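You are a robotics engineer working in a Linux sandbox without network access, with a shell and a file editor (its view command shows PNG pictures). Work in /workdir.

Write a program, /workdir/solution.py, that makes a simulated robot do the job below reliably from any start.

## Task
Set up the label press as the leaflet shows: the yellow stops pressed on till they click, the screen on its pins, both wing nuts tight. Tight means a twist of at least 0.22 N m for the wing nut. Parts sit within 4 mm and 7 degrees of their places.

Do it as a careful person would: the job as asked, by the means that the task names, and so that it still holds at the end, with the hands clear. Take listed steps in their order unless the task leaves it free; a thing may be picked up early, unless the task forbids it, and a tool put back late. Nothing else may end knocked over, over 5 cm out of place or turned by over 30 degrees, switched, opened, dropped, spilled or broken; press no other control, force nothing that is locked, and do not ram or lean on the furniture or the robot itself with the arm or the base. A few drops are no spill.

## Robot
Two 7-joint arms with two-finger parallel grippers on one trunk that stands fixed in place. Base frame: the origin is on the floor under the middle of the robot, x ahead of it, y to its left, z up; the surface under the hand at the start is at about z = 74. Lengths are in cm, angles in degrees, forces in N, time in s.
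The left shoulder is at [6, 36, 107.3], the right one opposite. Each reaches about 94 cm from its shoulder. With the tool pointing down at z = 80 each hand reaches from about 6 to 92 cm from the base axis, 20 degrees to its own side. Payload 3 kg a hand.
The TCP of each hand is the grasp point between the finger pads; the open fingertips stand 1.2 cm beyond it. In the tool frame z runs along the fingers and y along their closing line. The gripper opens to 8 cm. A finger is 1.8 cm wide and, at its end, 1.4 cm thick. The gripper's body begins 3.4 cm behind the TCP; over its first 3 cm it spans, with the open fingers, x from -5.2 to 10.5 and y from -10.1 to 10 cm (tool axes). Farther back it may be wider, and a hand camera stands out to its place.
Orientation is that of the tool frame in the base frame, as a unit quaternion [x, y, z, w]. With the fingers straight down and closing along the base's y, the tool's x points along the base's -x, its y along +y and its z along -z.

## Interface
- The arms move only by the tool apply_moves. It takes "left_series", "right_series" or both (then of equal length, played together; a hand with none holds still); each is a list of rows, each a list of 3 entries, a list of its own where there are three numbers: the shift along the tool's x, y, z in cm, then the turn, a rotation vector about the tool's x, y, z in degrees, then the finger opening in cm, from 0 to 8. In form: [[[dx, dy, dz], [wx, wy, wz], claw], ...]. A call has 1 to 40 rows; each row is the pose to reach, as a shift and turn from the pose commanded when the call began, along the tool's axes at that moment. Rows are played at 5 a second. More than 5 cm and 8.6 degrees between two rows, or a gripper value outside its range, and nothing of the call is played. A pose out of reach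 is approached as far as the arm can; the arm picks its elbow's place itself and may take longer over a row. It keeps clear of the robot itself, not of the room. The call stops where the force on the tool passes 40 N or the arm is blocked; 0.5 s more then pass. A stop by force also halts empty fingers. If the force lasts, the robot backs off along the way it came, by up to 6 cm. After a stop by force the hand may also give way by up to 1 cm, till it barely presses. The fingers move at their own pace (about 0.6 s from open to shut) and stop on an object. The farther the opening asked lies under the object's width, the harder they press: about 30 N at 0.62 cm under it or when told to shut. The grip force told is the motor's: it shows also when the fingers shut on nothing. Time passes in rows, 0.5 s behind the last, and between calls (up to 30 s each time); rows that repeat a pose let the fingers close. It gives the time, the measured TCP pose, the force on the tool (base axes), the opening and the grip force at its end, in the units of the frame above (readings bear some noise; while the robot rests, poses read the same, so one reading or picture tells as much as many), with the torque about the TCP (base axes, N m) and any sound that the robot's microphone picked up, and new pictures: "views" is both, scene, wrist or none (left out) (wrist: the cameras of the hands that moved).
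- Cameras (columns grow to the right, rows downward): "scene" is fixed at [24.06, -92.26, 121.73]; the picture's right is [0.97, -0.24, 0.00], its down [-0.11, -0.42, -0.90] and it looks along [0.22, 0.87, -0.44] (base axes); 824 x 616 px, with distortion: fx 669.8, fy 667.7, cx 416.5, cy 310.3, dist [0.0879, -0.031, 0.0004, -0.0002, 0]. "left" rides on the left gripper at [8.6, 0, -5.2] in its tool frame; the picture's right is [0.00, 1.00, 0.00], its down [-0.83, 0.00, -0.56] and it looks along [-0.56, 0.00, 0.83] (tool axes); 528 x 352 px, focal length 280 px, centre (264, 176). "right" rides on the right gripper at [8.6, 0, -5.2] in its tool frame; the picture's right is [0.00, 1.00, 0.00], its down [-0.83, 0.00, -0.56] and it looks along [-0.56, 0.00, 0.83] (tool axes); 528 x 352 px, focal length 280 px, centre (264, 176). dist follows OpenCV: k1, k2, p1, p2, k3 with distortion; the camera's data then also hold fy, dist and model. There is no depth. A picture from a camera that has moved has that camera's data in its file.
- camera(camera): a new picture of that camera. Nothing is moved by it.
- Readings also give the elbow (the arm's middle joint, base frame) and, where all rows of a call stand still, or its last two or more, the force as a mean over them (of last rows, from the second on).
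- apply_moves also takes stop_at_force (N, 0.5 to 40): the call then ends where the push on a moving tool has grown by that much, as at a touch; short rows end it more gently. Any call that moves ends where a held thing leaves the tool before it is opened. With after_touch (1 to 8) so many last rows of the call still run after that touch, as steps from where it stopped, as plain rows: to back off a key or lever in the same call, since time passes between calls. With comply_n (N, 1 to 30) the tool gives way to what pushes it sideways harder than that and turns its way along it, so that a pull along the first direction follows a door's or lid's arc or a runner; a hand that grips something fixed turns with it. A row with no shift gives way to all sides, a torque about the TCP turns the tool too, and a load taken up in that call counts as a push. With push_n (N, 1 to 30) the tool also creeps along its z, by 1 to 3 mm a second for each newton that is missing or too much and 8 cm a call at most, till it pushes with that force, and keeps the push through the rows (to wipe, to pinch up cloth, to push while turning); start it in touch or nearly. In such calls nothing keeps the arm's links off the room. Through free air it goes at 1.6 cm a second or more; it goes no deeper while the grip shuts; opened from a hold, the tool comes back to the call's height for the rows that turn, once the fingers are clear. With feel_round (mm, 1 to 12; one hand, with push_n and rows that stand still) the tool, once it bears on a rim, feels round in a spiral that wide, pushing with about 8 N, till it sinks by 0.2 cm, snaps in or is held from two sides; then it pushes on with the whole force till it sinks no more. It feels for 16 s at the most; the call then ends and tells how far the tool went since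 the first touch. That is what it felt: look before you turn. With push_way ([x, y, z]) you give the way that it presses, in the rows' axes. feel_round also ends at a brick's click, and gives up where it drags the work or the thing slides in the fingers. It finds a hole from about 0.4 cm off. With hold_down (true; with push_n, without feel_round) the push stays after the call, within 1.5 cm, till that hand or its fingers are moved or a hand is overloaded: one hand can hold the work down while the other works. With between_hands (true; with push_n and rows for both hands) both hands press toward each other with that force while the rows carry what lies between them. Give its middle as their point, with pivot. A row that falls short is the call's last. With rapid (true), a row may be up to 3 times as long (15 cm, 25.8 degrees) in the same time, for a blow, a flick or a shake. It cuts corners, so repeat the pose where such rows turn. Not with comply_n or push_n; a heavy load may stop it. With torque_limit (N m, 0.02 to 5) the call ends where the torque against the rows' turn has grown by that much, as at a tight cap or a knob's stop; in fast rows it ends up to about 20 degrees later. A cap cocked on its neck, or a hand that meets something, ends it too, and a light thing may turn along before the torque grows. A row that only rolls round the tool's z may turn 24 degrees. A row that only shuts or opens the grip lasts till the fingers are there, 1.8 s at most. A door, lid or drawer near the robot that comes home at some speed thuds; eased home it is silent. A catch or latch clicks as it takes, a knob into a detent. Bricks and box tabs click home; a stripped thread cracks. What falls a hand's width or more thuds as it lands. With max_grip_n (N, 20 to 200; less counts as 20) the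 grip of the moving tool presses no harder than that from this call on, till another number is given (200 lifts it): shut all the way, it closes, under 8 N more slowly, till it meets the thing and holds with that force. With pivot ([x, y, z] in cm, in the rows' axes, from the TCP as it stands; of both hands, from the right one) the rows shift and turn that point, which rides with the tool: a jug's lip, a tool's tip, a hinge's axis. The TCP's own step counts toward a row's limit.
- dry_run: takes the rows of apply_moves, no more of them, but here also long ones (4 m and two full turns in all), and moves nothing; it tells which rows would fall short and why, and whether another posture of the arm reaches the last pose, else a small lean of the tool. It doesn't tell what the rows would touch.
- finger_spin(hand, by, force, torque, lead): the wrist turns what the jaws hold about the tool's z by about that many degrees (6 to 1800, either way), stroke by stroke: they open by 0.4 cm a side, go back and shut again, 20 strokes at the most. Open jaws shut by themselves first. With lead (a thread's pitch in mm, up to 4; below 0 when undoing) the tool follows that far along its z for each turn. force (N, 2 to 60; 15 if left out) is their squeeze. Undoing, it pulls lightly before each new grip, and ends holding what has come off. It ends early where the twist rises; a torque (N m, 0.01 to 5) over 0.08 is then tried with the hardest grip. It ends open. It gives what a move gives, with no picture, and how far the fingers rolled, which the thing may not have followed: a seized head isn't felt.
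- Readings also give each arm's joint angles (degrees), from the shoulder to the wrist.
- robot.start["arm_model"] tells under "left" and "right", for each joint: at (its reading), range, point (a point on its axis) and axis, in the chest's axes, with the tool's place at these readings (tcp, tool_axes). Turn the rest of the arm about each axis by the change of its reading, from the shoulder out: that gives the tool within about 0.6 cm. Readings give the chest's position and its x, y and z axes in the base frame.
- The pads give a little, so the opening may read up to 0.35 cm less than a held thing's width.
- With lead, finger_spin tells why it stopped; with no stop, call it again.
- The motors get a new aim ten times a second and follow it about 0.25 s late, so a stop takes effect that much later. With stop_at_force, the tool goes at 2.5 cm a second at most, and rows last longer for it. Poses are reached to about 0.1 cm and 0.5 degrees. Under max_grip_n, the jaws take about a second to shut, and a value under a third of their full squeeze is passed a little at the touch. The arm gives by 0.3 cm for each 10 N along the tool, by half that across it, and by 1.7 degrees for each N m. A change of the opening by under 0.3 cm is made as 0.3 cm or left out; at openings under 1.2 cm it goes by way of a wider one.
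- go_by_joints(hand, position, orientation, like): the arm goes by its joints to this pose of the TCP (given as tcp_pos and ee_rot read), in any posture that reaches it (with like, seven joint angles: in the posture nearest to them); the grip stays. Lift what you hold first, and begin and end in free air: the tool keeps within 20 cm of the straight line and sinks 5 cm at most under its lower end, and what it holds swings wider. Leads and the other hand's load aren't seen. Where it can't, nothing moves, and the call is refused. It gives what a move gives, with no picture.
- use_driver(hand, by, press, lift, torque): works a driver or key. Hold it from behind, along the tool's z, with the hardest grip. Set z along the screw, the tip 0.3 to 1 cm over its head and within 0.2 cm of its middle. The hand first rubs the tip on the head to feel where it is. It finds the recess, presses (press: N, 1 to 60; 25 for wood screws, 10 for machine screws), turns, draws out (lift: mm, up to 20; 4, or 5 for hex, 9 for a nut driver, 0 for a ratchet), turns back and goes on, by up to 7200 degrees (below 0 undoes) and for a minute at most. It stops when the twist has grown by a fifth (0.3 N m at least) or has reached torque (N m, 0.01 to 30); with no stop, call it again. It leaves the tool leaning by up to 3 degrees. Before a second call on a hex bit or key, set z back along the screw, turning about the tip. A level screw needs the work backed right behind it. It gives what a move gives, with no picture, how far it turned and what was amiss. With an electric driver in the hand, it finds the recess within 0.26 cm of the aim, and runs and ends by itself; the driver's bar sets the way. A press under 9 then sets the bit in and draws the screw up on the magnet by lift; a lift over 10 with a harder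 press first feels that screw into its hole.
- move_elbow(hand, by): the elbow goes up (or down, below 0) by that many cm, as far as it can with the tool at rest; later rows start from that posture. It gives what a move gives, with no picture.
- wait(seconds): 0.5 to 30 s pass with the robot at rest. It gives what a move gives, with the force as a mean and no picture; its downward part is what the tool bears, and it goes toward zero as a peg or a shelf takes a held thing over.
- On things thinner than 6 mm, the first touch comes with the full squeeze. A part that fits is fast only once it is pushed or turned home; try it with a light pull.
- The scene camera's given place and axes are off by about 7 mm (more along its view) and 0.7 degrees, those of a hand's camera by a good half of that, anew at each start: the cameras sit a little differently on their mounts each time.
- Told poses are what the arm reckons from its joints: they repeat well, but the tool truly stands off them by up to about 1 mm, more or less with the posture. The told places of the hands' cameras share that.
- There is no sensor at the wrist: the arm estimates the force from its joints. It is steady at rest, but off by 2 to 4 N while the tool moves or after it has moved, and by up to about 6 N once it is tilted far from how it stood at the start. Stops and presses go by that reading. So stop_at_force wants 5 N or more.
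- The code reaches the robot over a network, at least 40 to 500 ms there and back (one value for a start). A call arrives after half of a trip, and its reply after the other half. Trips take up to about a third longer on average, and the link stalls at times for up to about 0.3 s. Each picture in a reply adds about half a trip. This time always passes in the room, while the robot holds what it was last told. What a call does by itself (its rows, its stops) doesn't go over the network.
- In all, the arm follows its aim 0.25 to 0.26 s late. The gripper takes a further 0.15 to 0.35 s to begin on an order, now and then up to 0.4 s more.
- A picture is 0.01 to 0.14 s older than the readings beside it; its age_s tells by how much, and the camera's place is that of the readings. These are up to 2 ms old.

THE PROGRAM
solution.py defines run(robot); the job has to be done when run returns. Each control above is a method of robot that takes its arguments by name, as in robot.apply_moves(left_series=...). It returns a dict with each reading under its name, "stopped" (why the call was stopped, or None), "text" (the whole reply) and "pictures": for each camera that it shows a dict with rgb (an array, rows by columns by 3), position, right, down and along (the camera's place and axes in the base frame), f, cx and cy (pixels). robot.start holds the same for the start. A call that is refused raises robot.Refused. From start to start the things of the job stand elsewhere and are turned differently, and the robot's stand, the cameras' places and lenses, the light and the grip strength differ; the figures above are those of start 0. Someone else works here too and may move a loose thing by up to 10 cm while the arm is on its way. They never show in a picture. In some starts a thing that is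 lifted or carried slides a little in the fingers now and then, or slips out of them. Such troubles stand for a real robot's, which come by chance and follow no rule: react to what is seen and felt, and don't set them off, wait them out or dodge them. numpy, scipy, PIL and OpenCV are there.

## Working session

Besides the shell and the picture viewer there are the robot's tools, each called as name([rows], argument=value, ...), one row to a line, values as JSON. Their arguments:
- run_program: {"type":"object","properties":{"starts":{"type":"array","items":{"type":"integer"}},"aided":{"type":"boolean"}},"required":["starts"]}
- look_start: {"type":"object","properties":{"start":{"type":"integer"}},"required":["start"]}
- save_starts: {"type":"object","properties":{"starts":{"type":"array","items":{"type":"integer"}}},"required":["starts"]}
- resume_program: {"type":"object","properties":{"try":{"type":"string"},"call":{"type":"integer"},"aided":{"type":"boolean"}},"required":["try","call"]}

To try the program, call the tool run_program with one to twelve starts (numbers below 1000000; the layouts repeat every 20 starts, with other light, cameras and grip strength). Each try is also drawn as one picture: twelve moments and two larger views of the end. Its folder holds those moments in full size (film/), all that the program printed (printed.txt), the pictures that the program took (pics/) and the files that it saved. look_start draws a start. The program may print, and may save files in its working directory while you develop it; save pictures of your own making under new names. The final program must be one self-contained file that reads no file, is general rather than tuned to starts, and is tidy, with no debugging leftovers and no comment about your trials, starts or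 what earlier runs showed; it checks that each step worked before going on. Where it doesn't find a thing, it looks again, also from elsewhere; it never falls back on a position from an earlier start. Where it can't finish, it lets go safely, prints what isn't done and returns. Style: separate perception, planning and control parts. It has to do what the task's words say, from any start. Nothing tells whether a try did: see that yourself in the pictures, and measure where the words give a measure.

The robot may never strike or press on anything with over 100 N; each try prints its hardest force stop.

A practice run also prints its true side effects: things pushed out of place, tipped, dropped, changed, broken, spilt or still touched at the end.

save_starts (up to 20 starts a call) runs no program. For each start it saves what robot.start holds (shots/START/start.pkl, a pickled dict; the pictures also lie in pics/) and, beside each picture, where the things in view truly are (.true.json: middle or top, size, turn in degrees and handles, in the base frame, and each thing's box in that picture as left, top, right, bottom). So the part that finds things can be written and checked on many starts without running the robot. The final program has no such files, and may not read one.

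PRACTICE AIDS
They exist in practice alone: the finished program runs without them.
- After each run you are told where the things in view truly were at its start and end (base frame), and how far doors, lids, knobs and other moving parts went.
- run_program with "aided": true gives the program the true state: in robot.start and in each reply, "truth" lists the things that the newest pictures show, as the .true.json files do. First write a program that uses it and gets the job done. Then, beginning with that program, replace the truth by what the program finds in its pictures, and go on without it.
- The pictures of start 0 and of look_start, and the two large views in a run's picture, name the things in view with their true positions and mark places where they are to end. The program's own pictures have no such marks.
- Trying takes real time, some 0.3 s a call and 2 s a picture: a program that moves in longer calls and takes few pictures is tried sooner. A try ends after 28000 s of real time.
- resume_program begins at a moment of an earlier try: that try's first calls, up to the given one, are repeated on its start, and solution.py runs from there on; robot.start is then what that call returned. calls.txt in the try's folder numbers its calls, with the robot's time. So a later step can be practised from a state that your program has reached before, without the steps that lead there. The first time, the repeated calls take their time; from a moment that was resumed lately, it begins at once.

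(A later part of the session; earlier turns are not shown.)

```bash
cd /workdir && cat src/00_head.py src/10_geometry.py src/20_kit.py src/22_kinds.py src/24_seats.py
```

```text
"""Sets up the label press as its leaflet shows.

Lengths are in cm, angles in degrees, forces in N. Poses are 4 x 4 matrices.
The file has five parts: geometry, the kit's dimensions, perception, planning and control.
"""
import itertools
from dataclasses import dataclass, field
from functools import cached_property, lru_cache

import cv2
import numpy as np
from scipy import ndimage
from scipy.optimize import least_squares
from scipy.spatial.transform import Rotation


# ======================================================================================
# Geometry
# ======================================================================================

AHEAD, ACROSS, UP = np.eye(3)


def shift(x=0.0, y=0.0, z=0.0):
    pose = np.eye(4)
    pose[:3, 3] = x, y, z
    return pose


def turn(x=0.0, y=0.0, z=0.0):
    """The pose that turns by this rotation vector."""
    pose = np.eye(4)
    pose[:3, :3] = cv2.Rodrigues(np.radians([float(x), float(y), float(z)]))[0]
    return pose


def flat_pose(x, y, z, yaw=0.0):
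    return shift(x, y, z) @ turn(z=yaw)


def inverse(pose):
    result = np.eye(4)
    result[:3, :3] = pose[:3, :3].T
    result[:3, 3] = -pose[:3, :3].T @ pose[:3, 3]
    return result


def carry(pose, points):
    return np.asarray(points, float) @ pose[:3, :3].T + pose[:3, 3]


def rotation_vector(pose):
    return Rotation.from_matrix(pose[:3, :3]).as_rotvec(degrees=True)


def heading(vector):
    return np.degrees(np.arctan2(vector[1], vector[0]))


def wrap(angle, period=360.0):
    return (angle + period / 2) % period - period / 2


def unit(vector):
    return vector / np.linalg.norm(vector, axis=-1, keepdims=True)


def circle(radius, count):
    angles = np.linspace(0, 2 * np.pi, count, endpoint=False)
    return radius * np.c_[np.cos(angles), np.sin(angles)]


def spread(start, end, spacing):
    """Even steps from start to end, none longer than the spacing."""
    return np.linspace(start, end, max(1, int(np.ceil(np.linalg.norm(np.subtract(end, start)) / spacing))) + 1)


def line_samples(start, end, spacing):
    """Points along a line, clear of its ends, with their directions."""
    count = int(np.clip(np.linalg.norm(end - start) / spacing + 0.37, 3, 24))
    steps = (np.arange(count)[:, None] + 0.75) / (count + 0.5)
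    return np.c_[start + steps * (end - start), np.tile(unit(end - start), (count, 1))]


def ring_samples(x, y, z, radius, spacing):
    """Points round a level circle, with their directions."""
    way = circle(1.0, int(np.clip(2 * np.pi * radius / spacing + 0.37, 12, 48)))
    level = np.zeros(len(way))
    return np.c_[way * radius + (x, y), level + z, -way[:, 1], way[:, 0], level]


class Prism:
    """A convex, anticlockwise polygon drawn out along the z axis of its own frame."""

    def __init__(self, polygon, low, high, frame=np.eye(4)):
        self.polygon, self.low, self.high, self.frame = np.array(polygon, float), low, high, frame
        sides = unit(np.roll(self.polygon, -1, axis=0) - self.polygon)
        outward = np.c_[sides[:, 1], -sides[:, 0]]
        normals = np.vstack([np.c_[outward, np.zeros(len(sides))], UP, -UP])
        offsets = np.r_[(outward * self.polygon).sum(1), high, -low]
        self.normals = normals @ frame[:3, :3].T
        self.offsets = offsets + self.normals @ frame[:3, 3]
        self.corners = carry(frame, [(x, y, z) for z in (low, high) for x, y in self.polygon])

    def distance(self, points):
        """Signed distance, never more than the true one."""
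        return (points @ self.normals.T - self.offsets).max(-1)

    def hides(self, points, eye):
        """Which points lie behind or inside the prism for this eye."""
        depth = points @ self.normals.T - self.offsets + 0.015
        rate = (eye - points) @ self.normals.T
        crossing = -depth / np.where(np.abs(rate) < 1e-9, 1e-9, rate)
        enters = np.where(rate < 0, crossing, 0).max(1)
        leaves = np.where(rate >= 0, crossing, 1).min(1)
        return np.maximum(enters, 0) < leaves

    def outline(self, eye, spacing):
        count = len(self.polygon)
        bottom, top = self.corners[:count], self.corners[count:]
        pairs = [*zip(bottom, np.roll(bottom, -1, axis=0)), *zip(top, np.roll(top, -1, axis=0))]
        if count == 4:
            pairs += zip(bottom, top)
        return np.vstack([line_samples(a, b, spacing) for a, b in pairs])

    def skin(self, spacing):
        """Points all over the surface."""
        ring = np.vstack([spread(a, b, spacing)[:-1] for a, b in zip(self.polygon, np.roll(self.polygon, -1, axis=0))])
        grid = np.array(list(itertools.product(*map(spread, ring.min(0), ring.max(0), [spacing] * 2))))
        sides = carry(self.frame, [(x, y, z) for z in spread(self.low, self.high, spacing) for x, y in ring])
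        ends = carry(self.frame, [(x, y, z) for z in (self.low, self.high) for x, y in grid])
        return np.vstack([sides, ends[self.distance(ends) < 1e-6]])


class Cylinder(Prism):
    """Upright, with its lower and upper rims bevelled."""

    def __init__(self, x, y, radius, low, high, bevels=(0.0, 0.0)):
        super().__init__(circle(radius, 16) + (x, y), low, high)
        self.centre, self.radius = np.array([x, y]), radius
        self.wall = low + bevels[0], high - bevels[1]
        self.rings = [(z, radius) for z in self.wall]
        sides, offsets = self.normals[:16], self.offsets[:16]
        for bevel, end, way in zip(bevels, (low, high), (-1, 1)):
            if bevel:
                self.rings.append((end, radius - bevel))
                self.normals = np.vstack([self.normals, (sides + way * UP) / np.sqrt(2)])
                self.offsets = np.r_[self.offsets, (offsets + way * end - bevel) / np.sqrt(2)]

    def outline(self, eye, spacing):
        parts = [ring_samples(*self.centre, z, radius, spacing) for z, radius in self.rings]
        away = eye[:2] - self.centre
        aside = np.arccos(min(1.0, self.radius / (np.linalg.norm(away) + 1e-9)))
        for angle in np.arctan2(away[1], away[0]) + np.array([aside, -aside]):
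            foot = self.centre + self.radius * np.array([np.cos(angle), np.sin(angle)])
            parts.append(line_samples(np.r_[foot, self.wall[0]], np.r_[foot, self.wall[1]], spacing))
        return np.vstack(parts)


def rectangle(xs, ys):
    (x0, x1), (y0, y1) = sorted(xs), sorted(ys)
    return np.array([(x0, y0), (x1, y0), (x1, y1), (x0, y1)], float)


def box(xs, ys, zs):
    return Prism(rectangle(xs, ys), *zs)


class Shape:
    """Solids, and the rims (x, y, z, radius) of their holes."""

    def __init__(self, solids, rims=(), spacing=0.3):
        self.solids, self.rims, self.spacing = list(solids), list(rims), spacing
        self.corners = np.vstack([solid.corners for solid in self.solids])
        self.middle = (self.corners.min(0) + self.corners.max(0)) / 2
        self.radius = np.linalg.norm(self.corners - self.middle, axis=1).max()

    def outline(self, eye):
        """Points on the edges, each with its direction."""
        return np.vstack([solid.outline(eye, self.spacing) for solid in self.solids]
                         + [ring_samples(*rim, self.spacing / 2) for rim in self.rims])

    def hides(self, points, eye):
        rays = points - eye
        nearest = np.clip(rays @ (self.middle - eye) / (rays ** 2).sum(1), 0, 1)[:, None] * rays + eye
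        hidden = np.linalg.norm(nearest - self.middle, axis=1) < self.radius
        if hidden.any():
            hidden[hidden] = np.any([solid.hides(points[hidden], eye) for solid in self.solids], axis=0)
        return hidden

    def distance(self, points):
        return np.min([solid.distance(points) for solid in self.solids], axis=0)

    def skin(self, spacing):
        return np.vstack([solid.skin(spacing) for solid in self.solids])

    def bottom(self, pose):
        return carry(pose, self.corners)[:, 2].min()


# ======================================================================================
# The hand and the kit
# ======================================================================================

TABLE = 74.0
DOWN = turn(y=180)
MOUNT = shift(8.62, 0, -5.25) @ turn(y=-34.3) @ turn(z=90)
SIDEWAYS = turn(x=90)
FINGERTIP = 1.2


def fingers(opening, margin=0.0):
    """Both fingers in the tool frame."""
    solids = []
    for frame in (turn(z=90) @ SIDEWAYS, turn(z=-90) @ SIDEWAYS):
        inner = opening / 2 - margin
        outer = opening / 2 + 1.4 + margin
        tip = [(inner, -0.8), (outer, -0.8), (outer, FINGERTIP + margin), (inner, FINGERTIP + margin)]
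        shank = [(inner + 0.9, -4.2), (outer + 1.25, -4.2), (outer + 0.05, -0.6), (inner + 0.3, -0.6)]
        solids += [Prism(tip, -0.9 - margin, 0.9 + margin, frame), Prism(shank, -1.05 - margin, 1.05 + margin, frame)]
    return Shape(solids)


HAND = Shape([box((-2.0, 2.0), (-10.2, 10.2), (-12.5, -3.45)), box((-5.2, -2.0), (-1.6, 1.6), (-8.3, -4.55)),
              Prism([(7.5, -6.35), (9.3, -8.4), (11.2, -7.0), (9.7, -4.95)], -1.35, 1.35, SIDEWAYS),
              Prism([(2.0, -10.5), (8.5, -7.8), (8.1, -6.8), (2.0, -9.3)], -0.6, 0.6, SIDEWAYS)])
WRIST = Shape([Cylinder(0, 0, 3.4, -11.2, -9), Cylinder(0, 0, 4.7, -30, -11.2), box((-2, 2), (-10, 10), (-16, -12.5))])


# The press's frame lies on the table under the platen's middle; x points to the hinge.
BOARD_TOP, LEDGE_TOP, RAIL_TOP, TAIL_TOP = 1.5, 3.8, 5.8, 4.6
PIN_TOP, LEDGE_PIN_TOP, STUD_TOP, POST_TOP, RING_TOP, SLOT_TOP = 2.6, 5.0, 7.3, 8.0, 2.7, 4.0
STOP_PINS = [(3.0, 3.7), (-3.0, 3.7), (-5.3, 0.0)]
PLATEN_PINS = [(2.5, 0.0), (-2.5, 0.0)]
REST_PINS = [(-8.0, 5.0), (-8.0, -5.0)]
LEDGE_PINS = [(8.0, 3.5), (8.0, -3.5)]
STUDS = [(10.0, 5.0), (10.0, -5.0)]
POST, RING, SLOT = (16.6, 0.0), (-1.0, 12.0), (-1.0, -12.5)
CHAMFER = 0.14

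PRESS = Shape(
    [box((-10.46, 14.76), (-15.4, 15.4), (0, BOARD_TOP)),
     box((9.07, 13.97), (-8.19, 8.19), (3.3, RAIL_TOP - 0.06)),
     box((7.0, 9.07), (-8.19, 8.19), (3.33, LEDGE_TOP - 0.03)),
     box((13.97, 18.95), (-2.37, 2.37), (4.1, TAIL_TOP)),
     box((-6.37, 4.37), (-14.08, -10.92), (BOARD_TOP, SLOT_TOP - 0.06)),
     box((-5.6, 3.6), (-12.93, -12.07), (BOARD_TOP, SLOT_TOP - 0.06)),
     Cylinder(*RING, 2.93, BOARD_TOP, RING_TOP - 0.05),
     Cylinder(*POST, 0.39, TAIL_TOP, POST_TOP - CHAMFER)]
    + [box((12.0, 14.54), (8.56 * side, 9.85 * side), (BOARD_TOP, 5.46)) for side in (1, -1)]
    + [Cylinder(*pin, 0.33, BOARD_TOP, PIN_TOP - CHAMFER) for pin in STOP_PINS + PLATEN_PINS + REST_PINS]
    + [Cylinder(*pin, 0.28, LEDGE_TOP, LEDGE_PIN_TOP - CHAMFER) for pin in LEDGE_PINS]
    + [Cylinder(*stud, 0.29, RAIL_TOP, STUD_TOP - CHAMFER) for stud in STUDS],
    [(*RING, RING_TOP - 0.05, 2.58)] + [(x, y, BOARD_TOP, 0.4) for x in (-9.3, 13.6) for y in (-14.32, 14.32)],
    spacing=0.8)


# A part's frame lies under its middle as it stands when fitted.
STOP = Shape([Cylinder(0, 0, 0.68, 0, 2.17, (0, 0.11))], [(0, 0, 0, 0.36)], 0.2)
PLATEN = Shape([box((-4.5, 4.5), (-2.9, 2.9), (0, 2))], [(*pin, 2, 0.4) for pin in PLATEN_PINS], 0.5)
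REST = Shape([Cylinder(0, 0, 1.09, 0, 2.3, (0.12, 0.16))], [(0, 0, 2.3, 0.43)])
SCREEN = Shape([box((7 * side, 9 * side), (-7.5, 7.5), (0, 2)) for side in (1, -1)]
               + [box((-7, 7), (5.5 * side, 7.5 * side), (0, 2)) for side in (1, -1)]
               + [box((-7, 7), (-5.5, 5.5), (0, 0.05))], [(*pin, 2, 0.38) for pin in LEDGE_PINS], 0.7)
BAR = Shape([box((-2.4, 2.4), (-7, 7), (0, 0.6))], [(0, y, 0.6, 0.38) for _, y in STUDS], 0.5)
WASHER = Shape([Cylinder(0, 0, 1.09, 0, 0.22)], [(0, 0, 0.22, 0.38)], 0.2)
WING = [(0.7, 0.32), (1.2, 0.38), (1.97, 1.15), (1.92, 1.9), (1.6, 2.1), (1.25, 1.98), (0.7, 1.15)]
NUT = Shape([Cylinder(0, 0, 0.75, 0, 1.18)] + [Prism(WING, -0.18, 0.18, turn(z=yaw) @ SIDEWAYS) for yaw in (90, -90)],
            [(0, 0, z, 0.32) for z in (0, 1.18)], 0.2)
WEIGHT = Shape([Cylinder(0, 0, 2.2, 0, 1.2)], [(0, 0, 1.2, 0.5)])
POT = Shape([Cylinder(0, 0, 2.5, 0, 4.7), Cylinder(0, 0, 2.6, 4.7, 5.65)])
SQUEEGEE = Shape([box((-4.5, 4.5), (-0.9, 0.9), (2.4, 6.05)), box((-4.5, 4.5), (-0.35, 0.35), (0, 2.4))], spacing=0.5)

# Things that are only in the way.
TRAY_TOP = 1.2
TRAY = Shape([box((-12.8, 12.8), (-2.4, 2.4), (0, 0.25))]
             + [box((-13, 13), (1.12 * side, 1.88 * side), (0.25, TRAY_TOP)) for side in (1, -1)], spacing=0.7)
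BLOCK = Shape([box((-5.4, 5.4), (-2.8, 2.8), (0, 0.3)), box((-5.4, 5.4), (-1.6, 1.6), (0.3, 3.05)),
               box((-4.6, 4.6), (-0.43, 0.43), (0.3, 3.05))], spacing=0.5)
LEAFLET = Shape([Prism([(0, 0), (0.4, 0), (14.4, 26.3), (14.0, 26.5)], -21, 21, SIDEWAYS), box((0.4, 19.3), (-21, 21), (0, 0.1))],
                spacing=1.5)


# ---- How each kind of thing looks, rests and can be held ----

@dataclass
class Patch:
    """A level face of one colour, at some height over the thing's support. A halo round it lacks that colour."""
    colour: str
    height: float
    polygon: np.ndarray
    halo: float = 0.0


@dataclass
class Stance:
    """A way of resting: the thing's pose over a spot on its support, its look from above, and the span of headings to try."""
    pose: np.ndarray
    patches: list
    span: float
    steady: bool = True


@dataclass
class Grip:
    """The tool's pose in the thing's frame, and the width between the fingers."""
    pose: np.ndarray
    width: float
    cost: float = 0.0
    rough: bool = False


@dataclass(eq=False)
class Kind:
    """Twins are the turns about its axis that leave a thing the same. Only its holes tell it from its reverse."""
    name: str
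    shape: Shape
    colour: str
    stances: list
    twins: int = 1
    grips: list = field(default_factory=list)
    count: int = 1
    supports: tuple = (0.0,)
    reverse: np.ndarray = None

    def __post_init__(self):
        self.turns = np.array([turn(z=360 * step / self.twins) for step in range(self.twins)])
        outline, grips = self.shape.outline(np.zeros(3))[:, :3], []
        for grip in self.grips:
            known = any(np.abs(self.turns @ other.pose - grip.pose).max((1, 2)).min() < 1e-3 for other in grips)
            if not known and HAND.distance(carry(inverse(grip.pose), outline)).min() > 0.3:
                grips.append(grip)
        self.grips = grips

    def spin(self, pose):
        """How far the heading of a thing at this pose may be mistaken; 0 if it has none."""
        return 0.0 if self.twins > 2 and abs(pose[2, 2]) > 0.9 else min(12.0, 30 / self.shape.radius)


def slab(length, width):
    return rectangle((-length / 2, length / 2), (-width / 2, width / 2))


def upright(patches, span, steady=True):
    return Stance(np.eye(4), patches, span, steady)


def tipped(shape, rotation, patches, span):
    corners = carry(rotation, shape.corners)
    middle = (corners.min(0) + corners.max(0)) / 2
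    return Stance(shift(-middle[0], -middle[1], -corners[:, 2].min()) @ rotation, patches, span)


def grip_along(point, width, axis, back, cost):
    """The fingers close along the axis at this point; the hand lies toward back."""
    pose = shift(*point)
    pose[:3, :3] = np.c_[np.cross(axis, -back), axis, -back]
    return Grip(pose, width, cost)


def straight(points, width, axis=ACROSS, back=UP, cost=0.0):
    return [grip_along(point, width, side * axis, back, cost) for point in points for side in (1, -1)]


def leaning(grips):
    """These grips, and each with the hand leaning either way for places that are hard to reach."""
    tip = shift(z=FINGERTIP)
    return grips + [Grip(grip.pose @ shift(z=-0.3) @ tip @ turn(y=angle) @ inverse(tip), grip.width, grip.cost + 8)
                    for grip in grips for angle in (20, -20)]


def slanted(shape, point, width, axis, ups):
    """Grips that serve two stances, a quarter turn apart, with the hand leaning either way."""
    grips = []
    for (first, second), (angle, heights) in itertools.product(itertools.permutations(ups), [(52, (1.58, 1.8)), (58, (1.8, 1.62))]):
        lifts = [max(0, height - ((point - shape.corners) @ up).max()) * up for up, height in zip((first, second), heights)]
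        back = np.cos(np.radians(angle)) * first + np.sin(np.radians(angle)) * second
        side = np.sign(np.cross(axis, -back) @ first)
        grips.append(grip_along(point + sum(lifts), width, side * axis, back, 3.0))
    return grips


def barrel_grips(shape, width, length, height, ends):
    """Grips on a thing that stands on one of its ends or lies on its side."""
    middle, lying = shape.middle, max(0, FINGERTIP + 0.12 - np.abs(shape.corners[:, 0]).max())
    grips = leaning(straight([(lying, 0, height)], width, back=AHEAD) + straight([(lying, 0, length / 2)], length, UP, AHEAD, 3))
    grips += straight([(lying, 0, height + aside) for aside in (0.7, -0.7)], width, back=AHEAD, cost=6)
    grips += straight([(lying, aside, length / 2) for aside in (0.45, -0.45)], length, UP, AHEAD, 8)
    for end in ends:
        grips += leaning(straight([middle + 0.85 * end * UP], width, back=end * UP))
        grips += straight([middle + 1.5 * end * UP], width, back=end * UP, cost=5)
        grips += slanted(shape, np.array([0, 0, height]), width, ACROSS, [AHEAD, end * UP])
    return grips


LYING, UPSIDE_DOWN = turn(y=90), turn(y=180)
NUT_OUTLINE = np.array([(-1.05, 0.75), (-0.7, 1.15), (0.1, 1.95), (0.9, 1.9), (1.0, 1.3), (0.1, 0.7)])
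NUT_OUTLINE = np.vstack([NUT_OUTLINE, NUT_OUTLINE[::-1] * (1, -1)])
STOP_END = [Patch("yellow", height, circle(0.62, 16), 0.9) for height in (0.3, 2.0)]
SCREEN_FRAME = np.vstack([slab(18, 15), slab(18, 15)[:1], slab(14, 11)[:1], slab(14, 11)[::-1]])

STOPS = Kind("yellow stop", STOP, "yellow",
             [upright(STOP_END, 0), tipped(STOP, LYING, [Patch("yellow", 0.75, slab(2.15, 1.25), 0.9)], 180),
              tipped(STOP, UPSIDE_DOWN, STOP_END, 0)],
             24, barrel_grips(STOP, 1.35, 2.17, 1.08, (1, -1)), 3, reverse=shift(z=2.17) @ UPSIDE_DOWN)
PLATENS = Kind("platen", PLATEN, "pale", [upright([Patch("pale", 2, slab(9, 5.8), 2), Patch("other", 0, slab(9, 5.8), 2)], 180)],
               2, leaning(straight([(0, 0, 1.9)], 5.8) + straight([(2.5, 0, 1.9), (-2.5, 0, 1.9)], 5.8, cost=6)))
RESTS = Kind("rubber rest", REST, "dark",
             [upright([Patch("dark", height, circle(1.08, 16), 1.2) for height in (0.1, 2.27)], 0),
              tipped(REST, LYING, [Patch("dark", 1.2, slab(2.3, 2.1), 1.2)], 180)],
             24, barrel_grips(REST, 2.18, 2.27, 1.13, (1,)), 2)
SCREENS = Kind("screen", SCREEN, "other", [upright([Patch("green", 0, slab(12, 9), 2), Patch("wood", 2, SCREEN_FRAME, 2)], 180)],
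               1, straight([(0, 6.5, 1.9), (0, -6.5, 1.9)], 2.0) + straight([(-8, 0, 1.9), (8, 0, 1.9)], 2.0, AHEAD, cost=12),
               reverse=turn(z=180))
BARS = Kind("clamp bar", BAR, "pale", [upright([Patch("pale", 0.6, slab(4.8, 14), 2)], 180)],
            2, [grip for aside in (0, 2.5, -2.5, 5, -5) for grip in straight([(0, aside, FINGERTIP + 0.12)], 4.8, AHEAD, cost=2 * abs(aside))],
            supports=(TRAY_TOP, 0.0))
WASHERS = Kind("washer", WASHER, "pale", [upright([Patch("pale", 0.22, circle(1.08, 16), 0.9)], 0)],
               4, straight([(0, 0, FINGERTIP + 0.04)], 2.18), 2, supports=(TRAY_TOP, 0.0))
NUTS = Kind("wing nut", NUT, "brass",
            [upright([Patch("brass", 1.3, slab(0.9, 3.8), 0.9)], 180), tipped(NUT, LYING, [Patch("brass", 0.85, NUT_OUTLINE, 0.8)], 360)],
            2, barrel_grips(NUT, 3.95, 1.5, 1.3, (1,)), 2)
WEIGHTS = Kind("counterweight", WEIGHT, "dark", [upright([Patch("dark", height, circle(2.2, 24), 1.5) for height in (0.1, 1.2)], 0)],
               24, leaning(straight([(0, 0, FINGERTIP + 0.2)], 4.4)), 2)
POTS = Kind("ink pot", POT, "other", [upright([Patch("red", 5.65, circle(2.6, 24), 1.5), Patch("other", 0, circle(2.4, 24))], 0)],
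            24, leaning(straight([(0, 0, 5.4)], 5.2)))
SQUEEGEES = Kind(
    "squeegee", SQUEEGEE, "other",
    [upright([Patch("wood", 5.9, slab(9, 1.7), 2), Patch("wood", 3, slab(9, 1.7), 2)], 180, steady=False),
     tipped(SQUEEGEE, SIDEWAYS, [Patch("wood", 1.7, rectangle((-4.5, 4.5), (-3, 0.6)), 1.5),
                                 Patch("green", 1.2, rectangle((-4.5, 4.5), (0.7, 3)), 1.5)], 360),
     tipped(SQUEEGEE, LYING, [Patch("wood", 9, rectangle((-0.6, 3), (-0.9, 0.9)), 1.5),
                              Patch("green", 9, rectangle((-3, -0.7), (-0.35, 0.35)), 1.0)], 360)],
    2, leaning(straight([(0, 0, 5.4)], 1.8)) + straight([(x, 0.45, 3.02) for x in (0, 2.5, -2.5)], 6.05, UP, ACROSS)
    + straight([(3.5, 0, 4.2)], 1.8, ACROSS, AHEAD)
    + slanted(SQUEEGEE, np.array([2.6, 0, 4.3]), 1.8, ACROSS, [UP, AHEAD])
    + [grip for side in (1, -1) for grip in slanted(SQUEEGEE, np.array([2.2, 0, 3.02]), 6.05, UP, [side * ACROSS, AHEAD])])

PRESSES = Kind("press", PRESS, "other", [upright([Patch("red", RAIL_TOP, rectangle((8.5, 14), (-8.2, 8.2))),
                                                  Patch("wood", BOARD_TOP, rectangle((-10.4, 6), (-15.4, 15.4)), 2)], 120)])
LEAFLETS = Kind("leaflet", LEAFLET, "other", [upright([Patch("other", 0, rectangle((0, 2), (-21, 21))),
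                                                       Patch("table", 0, rectangle((-2, 0), (-21, 21)))]
                                                      + [Patch("other", 0, rectangle((0, 1.5), (15 * side, 21 * side)), 3)
                                                         for side in (1, -1)], 90)])
TRAYS = Kind("tray", TRAY, "other", [upright([Patch("other", 0.8, slab(26, 4.6), 1.5)], 180)])
BLOCKS = Kind("slotted block", BLOCK, "wood", [upright([Patch("wood", 0.3, slab(10.8, 5.6), 1.5), Patch("wood", 3, slab(10.8, 3.2))], 180)])


# ---- Where the parts go, in the leaflet's order ----

@dataclass
class Seat:
    """A part's pose on the press. Over the last stretch of its way down it is guided by a pin or a wall."""
    kind: Kind
    pose: np.ndarray
    guided: float


BAR_TOP = RAIL_TOP + 0.6
WASHER_TOP = BAR_TOP + 0.22
SEATS = (
    [Seat(STOPS, shift(*pin, BOARD_TOP), PIN_TOP - BOARD_TOP) for pin in STOP_PINS]
    + [Seat(PLATENS, shift(0.02, -0.02, BOARD_TOP), STOP.corners[:, 2].max())]
    + [Seat(RESTS, shift(*pin, BOARD_TOP), PIN_TOP - BOARD_TOP) for pin in REST_PINS]
    + [Seat(SCREENS, shift(-0.05, 0, LEDGE_TOP), RAIL_TOP - LEDGE_TOP), Seat(BARS, shift(STUDS[0][0], 0, RAIL_TOP), STUD_TOP - RAIL_TOP)]
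    + [Seat(WASHERS, shift(*stud, BAR_TOP), STUD_TOP - BAR_TOP) for stud in STUDS]
    + [Seat(NUTS, shift(*stud, WASHER_TOP), STUD_TOP - WASHER_TOP) for stud in STUDS]
    + [Seat(WEIGHTS, shift(*POST, height), POST_TOP - height) for height in (TAIL_TOP, TAIL_TOP + 1.2)]
    + [Seat(POTS, shift(*RING, BOARD_TOP), RING_TOP - BOARD_TOP), Seat(SQUEEGEES, shift(*SLOT, BOARD_TOP), SLOT_TOP - BOARD_TOP)])
```

```bash
cd /workdir && cat src/30_perception.py src/32_detection.py src/33_things.py
```

```text
# ======================================================================================
# Perception
# ======================================================================================

class Camera:
    """What has been learnt about a hand's camera at this start."""

    def __init__(self):
        self.correction = np.eye(4)
        self.bias = np.eye(4)
        self.table_colour = None


class View:
    """A picture from a hand's camera."""

    def __init__(self, picture, camera, opening):
        self.picture, self.camera, self.opening, self.load = picture, camera, opening, []
        self.rgb = np.asarray(picture["rgb"])
        self.size = np.array(self.rgb.shape[1::-1])
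        self.focal = picture["f"]
        self.centre = np.array([picture["cx"], picture["cy"]]) - 0.5
        self.told = shift(*picture["position"])
        self.told[:3, :3] = Rotation.from_matrix(np.c_[picture["right"], picture["down"], picture["along"]]).as_matrix()

    def renewed(self):
        """The same picture, for use after its camera was corrected."""
        return View(self.picture, self.camera, self.opening)

    @cached_property
    def contrast(self):
        root = np.sqrt(self.rgb.astype(np.float32) + 8)
        return cv2.GaussianBlur(2 * root - root.mean(2, keepdims=True), (0, 0), 0.6)

    @property
    def tints(self):
        red, green, blue = np.moveaxis(np.log(cv2.GaussianBlur(self.rgb.astype(np.float32), (0, 0), 0.7) + 6), 2, 0)
        return np.dstack([red - green, blue - green, green])

    @cached_property
    def masks(self):
        return {colour: mask.astype(np.float16) for colour, mask in colour_masks(self).items()}

    @cached_property
    def rays(self):
        """The way in which each pixel looks."""
        pixels = np.dstack(np.meshgrid(*map(np.arange, self.size)))
        return (np.dstack([(pixels - self.centre) / self.focal, np.ones(pixels.shape[:2])]) @ self.pose[:3, :3].T).astype(np.float32)

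    @cached_property
    def weight(self):
        """How finely each pixel shows the table: 1 from 30 cm."""
        nearness = np.maximum(-self.rays[..., 2], 0) * 30 / (self.pose[2, 3] - TABLE)
        return nearness ** 2 * (nearness > 0.4)

    @property
    def pose(self):
        return self.camera.bias @ self.told @ self.camera.correction

    @property
    def tool(self):
        return self.camera.bias @ self.told @ inverse(MOUNT)

    def project(self, points):
        """The pixels of these points, and their depths."""
        local = carry(inverse(self.pose), points)
        return self.centre + self.focal * local[..., :2] / np.maximum(local[..., 2:], 0.1), local[..., 2]

    def shows(self, pixels, depths, border=0):
        return (depths > 2) & (pixels >= border).all(-1) & (pixels <= self.size - 1 - border).all(-1)

    def cover(self, shape, pose):
        """The pixels that a shape fills."""
        mask = np.zeros(self.rgb.shape[:2], np.uint8)
        for solid in shape.solids:
            pixels, depths = self.project(carry(pose, solid.corners))
            if depths.min() < 1 < depths.max():
                pixels, depths = self.project(carry(pose, solid.outline(solid.corners[0], 0.5)[:, :3]))
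            pixels = pixels[depths > 1]
            if len(pixels) > 2:
                cv2.fillConvexPoly(mask, cv2.convexHull(np.round(pixels * 8).astype(np.int32)), 1, shift=3)
        return mask > 0

    @cached_property
    def finger_cover(self):
        return self.cover(fingers(self.opening, 0.25), self.tool)


# ---- Fitting a shape to the edges in pictures ----

class EdgeScan:
    """The picture's contrast across each visible edge point of a shape."""

    STEP = 0.5

    def __init__(self, view, shape, pose, reach, blockers):
        eye = view.pose[:3, 3]
        own_eye = carry(inverse(pose), eye)
        outline = shape.outline(own_eye)
        points = carry(pose, outline[:, :3])
        pixels, depths = view.project(points)
        tangents = view.project(points + 0.01 * outline[:, 3:] @ pose[:3, :3].T)[0] - pixels
        keep = view.shows(pixels, depths, 4) & (np.linalg.norm(tangents, axis=1) * depths > 0.0025 * view.focal)
        load = [body for body in view.load if body[0] is not shape]
        for other, other_pose in [(shape, pose), (fingers(view.opening, 0.08), view.tool), *load, *blockers]:
            back = inverse(other_pose)
            if keep.any():
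                keep[keep] = ~other.hides(carry(back, points[keep]), carry(back, eye))
        self.count = int(keep.sum())
        if not self.count:
            return
        points, pixels, depths, tangents = points[keep], pixels[keep], depths[keep], unit(tangents[keep])
        normals = np.c_[-tangents[:, 1], tangents[:, 0]]
        slope = np.c_[normals * view.focal, -(normals * (pixels - view.centre)).sum(1)] / depths[:, None]
        slope = slope @ view.pose[:3, :3].T
        self.jacobian = np.c_[slope, np.radians(np.cross(points - pose[:3, 3], slope))]
        offsets = np.arange(-reach - 1, reach + 1.01, self.STEP)
        lanes = []
        for lane in (-1, 0, 1):
            grid = ((pixels + lane * tangents)[:, None] + offsets[:, None] * normals[:, None]).astype(np.float32)
            lanes.append(cv2.remap(view.contrast, grid[..., 0], grid[..., 1], cv2.INTER_CUBIC, None, cv2.BORDER_REPLICATE))
        profile = sum(lanes) / 3
        self.offsets = offsets[1:-1]
        self.across = np.linalg.norm(profile[:, 2:] - profile[:, :-2], axis=2)
        self.along = np.linalg.norm(lanes[2] - lanes[0], axis=2)[:, 1:-1] / 2

    def votes(self, twists):
        """How well the edges would be met after each of these small moves."""
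        response = np.sqrt(np.clip((self.across - self.along - 0.15) / 2.5, 0, 1))
        response = ndimage.gaussian_filter1d(response, 1.5, axis=1)
        columns = np.round((twists @ self.jacobian.T - self.offsets[0]) / self.STEP).astype(int)
        return response[np.arange(self.count), np.clip(columns, 0, len(self.offsets) - 1)].sum(1)

    def matches(self):
        """For each point: the offset of the likeliest edge, and how clear that edge is."""
        strength = self.across
        peaks = (strength[:, 1:-1] >= strength[:, 2:]) & (strength[:, 1:-1] > strength[:, :-2])
        merit = peaks * strength[:, 1:-1] * np.exp(-0.5 * (self.offsets[1:-1] / (0.6 * self.offsets[-2])) ** 2)
        rows, best = np.arange(self.count), merit.argmax(1) + 1
        before, peak, after = strength[rows, best - 1], strength[rows, best], strength[rows, best + 1]
        nudge = np.clip(0.5 * (before - after) / np.minimum(before - 2 * peak + after, -1e-6), -1, 1)
        clarity = np.clip((peak - 0.5 * self.along[rows, best] - 0.3) / 1.2, 0, 1) * peaks.any(1)
        return self.offsets[best] + self.STEP * nudge, clarity


def twisted(pose, twist):
    """The pose after a shift and a turn about its own origin, both along the base's axes."""
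    result = turn(*twist[3:]) @ pose
    result[:3, 3] = pose[:3, 3] + twist[:3]
    return result


def freedom(x=0.0, y=0.0, z=0.0, tilt=0.0, yaw=0.0):
    """The ways in which a fit may move, each as far as is to be expected."""
    ways = np.diag([x, y, z, tilt, tilt, yaw])
    return ways[ways.any(1)]


def scan_edges(views, shape, pose, reach, blockers):
    scans = [EdgeScan(view, shape, pose, reach, blockers) for view in views]
    return [scan for scan in scans if scan.count]


def search_pose(views, shape, pose, ways, blockers=()):
    """The best pose on a grid that spans up to three ways."""
    scans = scan_edges(views, shape, pose, 2, blockers)
    if not scans:
        return pose
    spans = np.max([np.abs(scan.jacobian @ ways.T).max(0) for scan in scans], axis=0)
    axes = [np.linspace(-1, 1, 2 * int(np.clip(span / 1.3, 1, 10)) + 1) for span in spans]
    steps = np.array(list(itertools.product(*axes)))
    scans = scan_edges(views, shape, pose, int(min(np.linalg.norm(spans), 50)) + 3, blockers)
    votes = sum(scan.votes(steps @ ways) for scan in scans) * (1 - 0.03 * (steps ** 2).sum(1))
    return twisted(pose, steps[votes.argmax()] @ ways)


def fit_pose(views, shape, pose, ways, blockers=(), reaches=(4, 3, 2, 2)):
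    """The pose that puts the shape's edges on those in the pictures, and the share of them that were met."""
    total, quality = np.zeros(len(ways)), 0.0
    for reach in reaches:
        scans = scan_edges(views, shape, pose, reach, blockers)
        if sum(scan.count for scan in scans) < 8:
            return pose, 0.0
        jacobian = np.vstack([scan.jacobian for scan in scans]) @ ways.T
        offsets, clarity = np.hstack([scan.matches() for scan in scans])
        step = np.zeros(len(ways))
        for _ in range(8):
            weights = clarity / (1 + ((offsets - jacobian @ step) / (0.3 * reach)) ** 2) ** 2
            normal = jacobian.T @ (jacobian * weights[:, None]) + np.eye(len(ways))
            step = np.linalg.solve(normal, jacobian.T @ (weights * offsets) - total)
        total += step
        pose = twisted(pose, step @ ways)
        quality = np.mean((np.abs(offsets - jacobian @ step) < 1) * np.minimum(1, 2 * clarity))
    return pose, float(quality)



# ---- Colours ----

def table_colour(views):
    """The table's colour for one camera, as the logarithms of red / green, blue / green and green."""
    pixels = np.vstack([view.tints[::4, ::4][~view.finger_cover[::4, ::4]] for view in views])
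    blueness = pixels[:, 1] - pixels[:, 0]
    pixels = pixels[(blueness > 0.03) & (blueness < 0.6) & (pixels[:, 0] < 0.03) & (pixels[:, 1] > -0.02) & (pixels[:, 2] > 4)]
    return np.median(pixels, axis=0)


def ramp(values, start, end):
    return np.clip((values - start) / (end - start), 0, 1)


def colour_masks(view):
    """How surely each pixel has each of the colours that matter."""
    red, blue, light = np.moveaxis(view.tints - view.camera.table_colour.astype(np.float32), 2, 0)
    warmth = red - blue
    table = ramp(np.abs(warmth), 0.16, 0.08) * ramp(np.abs(red + blue), 0.16, 0.08) * ramp(light, -1.1, -0.8)
    yellow = ramp(blue + 1.3 * red, -0.2, -0.36) * ramp(blue, -0.45, -0.65) * ramp(red, -0.05, 0.05)
    glare = ramp(view.rgb[..., 0].astype(np.float32), 238, 250)
    glint = np.maximum(ramp(light, 0.2, 0.35), glare) * ramp(warmth, 0.1, 0.2) * ramp(red, 0.3, 0.22)
    return {
        "table": table,
        "other": 1 - table,
        "red": ramp(red + 0.8 * blue, 0.25, 0.4) * ramp(red, 0.35, 0.5),
        "wood": ramp(blue, -0.25, -0.35) * ramp(red + 0.12 * glare, 0.15, 0.25) * ramp(red + 0.8 * blue, 0.4, 0.25) * (1 - yellow),
        "yellow": yellow,
        "brass": np.maximum(yellow, glint),
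        "green": ramp(red, -0.2, -0.35) * ramp(blue, 0.1, 0.0),
        "pale": ramp(warmth, 0.06, 0.12) * ramp(warmth, 0.62, 0.5) * ramp(light, -0.7, -0.4) * ramp(red, -0.05, 0.0),
        "dark": np.maximum(ramp(light, -0.6, -0.9), ramp(red, 0.02, 0.07) * ramp(light, 0.0, -0.25))
                * ramp(warmth, 0.4, 0.27) * ramp(red, -0.2, -0.1),
    }


# ---- Finding things in a chart of the table ----

class Chart:
    """Views laid over each other on a grid, as seen from above."""

    def __init__(self, views, low, high, cell, blockers=()):
        self.views, self.low, self.cell = views, np.array(low, float), cell
        self.weights = [view.weight * ~np.any([view.finger_cover] + [view.cover(*blocker) for blocker in blockers], axis=0)
                        for view in views]
        self.size = np.ceil((np.array(high) - low) / cell).astype(int)
        self.points = self.low + cell * np.dstack(np.meshgrid(*map(np.arange, self.size)))
        self.layers = {}
        self.allowed = np.ones(self.size[::-1], bool)

    def keep_within(self, polygon, margin):
        inside = cv2.fillConvexPoly(np.zeros(self.allowed.shape, np.uint8), np.int32((polygon - self.low) / self.cell), 1)
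        self.allowed = cv2.distanceTransform(inside, cv2.DIST_L2, 3) * self.cell > margin

    def lay(self, view, image, height):
        """A picture as it falls on the level plane at this height."""
        back = inverse(view.pose)
        lens = np.array([[view.focal, 0, view.centre[0]], [0, view.focal, view.centre[1]], [0, 0, 1]])
        plane = np.c_[back[:3, :2] * self.cell, carry(back, (*self.low, height))]
        return cv2.warpPerspective(image.astype(np.float32), lens @ plane, tuple(self.size),
                                   flags=cv2.INTER_LINEAR | cv2.WARP_INVERSE_MAP)

    def layer(self, colour, height):
        """The share of the views that show this colour at each cell, and how well the cell is seen."""
        if (colour, height) not in self.layers:
            seen = sum(self.lay(view, weight, height) for view, weight in zip(self.views, self.weights))
            shown = sum(self.lay(view, weight * view.masks[colour], height) for view, weight in zip(self.views, self.weights))
            self.layers[colour, height] = shown / (seen + 1e-3), seen
        return self.layers[colour, height]

    def stencil(self, patch, yaw):
        """A patch's inside and the halo round it."""
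        corners = patch.polygon @ turn(z=yaw)[:2, :2].T / self.cell
        half = int(np.abs(corners).max() + patch.halo / self.cell) + 2
        inside = np.zeros((2 * half + 1,) * 2, np.uint8)
        cv2.fillPoly(inside, [np.round((corners + half) * 16).astype(np.int32)], 1, shift=4)
        gap = cv2.distanceTransform(1 - inside, cv2.DIST_L2, 3) * self.cell
        return inside.astype(np.float32), ((gap > 0.4 * patch.halo) & (gap <= patch.halo)).astype(np.float32)

    def score(self, patches, support, yaw):
        total = 0.0
        for patch in patches:
            layer = self.layer(patch.colour, support + patch.height)[0]
            inside, halo = self.stencil(patch, yaw)
            total = total + cv2.filter2D(layer, -1, inside / inside.sum() - halo / max(1, halo.sum()), borderType=cv2.BORDER_CONSTANT)
        return total / len(patches)

    def find(self, patches, support, yaws, spacing, count=6, least=0.3):
        """The best places for a thing with these patches: (score, pose)."""
        scores = np.array([self.score(patches, support, yaw) for yaw in yaws])
        best, found = scores.max(0) * self.allowed, []
        while len(found) < count and best.max() > least:
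            cell = np.unravel_index(best.argmax(), best.shape)
            found.append((best[cell], flat_pose(*self.points[cell], support, yaws[scores[(slice(None), *cell)].argmax()])))
            best[np.linalg.norm(self.points - self.points[cell], axis=2) < spacing] = 0
        return found


@dataclass(eq=False)
class Thing:
    kind: Kind
    pose: np.ndarray
    quality: float = 0.0
    certainty: float = 0.0
    fitted: bool = False

    @property
    def body(self):
        return self.kind.shape, self.pose

    @property
    def middle(self):
        return carry(self.pose, self.kind.shape.middle)


def come_to_rest(kind, pose, support):
    """The pose that a thing takes when it is let go at this one."""
    ups = [twin[:3, :3] @ stance.pose[2, :3] for stance in kind.stances for twin in kind.turns]
    up = pose[:3, :3] @ max(ups, key=lambda up: pose[2, :3] @ up)
    pose = twisted(pose, np.r_[0, 0, 0, np.degrees(np.cross(up, UP))])
    return shift(z=support - kind.shape.bottom(pose)) @ pose


def views_of(views, point, count):
    """The views that show this point most finely."""
    ranked = []
    for view in views:
        pixel, depth = view.project(point)
        if view.shows(pixel, depth, 8) and not view.finger_cover[int(pixel[1]), int(pixel[0])]:
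            ranked.append((np.linalg.norm(point - view.pose[:3, 3]), view))
    return [view for _, view in sorted(ranked, key=lambda entry: entry[0])[:count]]


def colour_share(views, kind, pose, blockers):
    """How much of the thing's outline is filled with its colour."""
    shown = total = 0.0
    for view in views:
        inside = view.cover(kind.shape, pose) & ~view.finger_cover
        for shape, place in blockers:
            if inside.any() and shape.hides(carry(inverse(place) @ pose, [kind.shape.middle]), carry(inverse(place), view.pose[:3, 3]))[0]:
                inside &= ~view.cover(shape, place)
        shown, total = shown + view.masks[kind.colour][inside].sum(dtype=float), total + inside.sum()
    return shown / max(total, 1)


def settle(views, kind, pose, blockers, slack=0.4):
    """A thing that rests on something level, fitted to the views."""
    spin = kind.spin(pose)
    pose = search_pose(views, kind.shape, pose, freedom(slack, slack, yaw=spin), blockers)
    pose, quality = fit_pose(views, kind.shape, pose, freedom(0.3, 0.3, yaw=spin), blockers, (3, 2, 2))
    return Thing(kind, pose, quality * min(1.0, 1.25 * colour_share(views, kind, pose, blockers)))


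def settle_askew(views, thing, blockers):
    """The thing as it leans on something, if the views show that much better than its lying flat."""
    shape, options = thing.kind.shape, []
    for lean in circle(12.0, 8):
        pose = shift(*thing.middle) @ turn(*lean) @ shift(*-thing.middle) @ thing.pose
        pose = settle(views, thing.kind, shift(z=shape.bottom(thing.pose) - shape.bottom(pose)) @ pose, blockers, 1.0).pose
        pose = fit_pose(views, shape, pose, freedom(0.4, 0.4, 0.4, 5, 5), blockers, (7, 5, 4, 3, 2, 2))[0]
        options.append(settle(views, thing.kind, pose, blockers))
    best = max(options, key=lambda option: option.quality)
    rests = abs(shape.bottom(best.pose) - shape.bottom(thing.pose)) < 0.4
    return best if rests and best.quality > max(0.5, thing.quality + 0.1) else thing


def find_things(chart, kind, supports, blockers, count):
    """What the chart offers of this kind, the likeliest first."""
    found = []
    for stance, support in itertools.product(kind.stances, supports):
        yaws = np.arange(-stance.span / 2, stance.span / 2, min(20, 60 // kind.shape.radius)) if stance.span else [0]
        for score, place in chart.find(stance.patches, support, yaws, 0.9 * kind.shape.radius, count + 2):
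            thing = settle(views_of(chart.views, place[:3, 3] + UP, 4), kind, place @ stance.pose, blockers, chart.cell + 0.15)
            thing.quality *= np.sqrt(min(1.0, 1.25 * score))
            found.append(thing)
    best = []
    for thing in sorted(found, key=lambda thing: -thing.quality):
        if all(np.linalg.norm(thing.middle - other.middle) > 0.9 * kind.shape.radius for other in best):
            best.append(thing)
    doubtful = 0.0 if not kind.grips else 0.65 if kind.shape.radius > 4 else 0.3
    return [settle_askew(views_of(chart.views, thing.middle, 4), thing, blockers) if thing.quality < doubtful else thing
            for thing in best[:count]] + best[count:]
```

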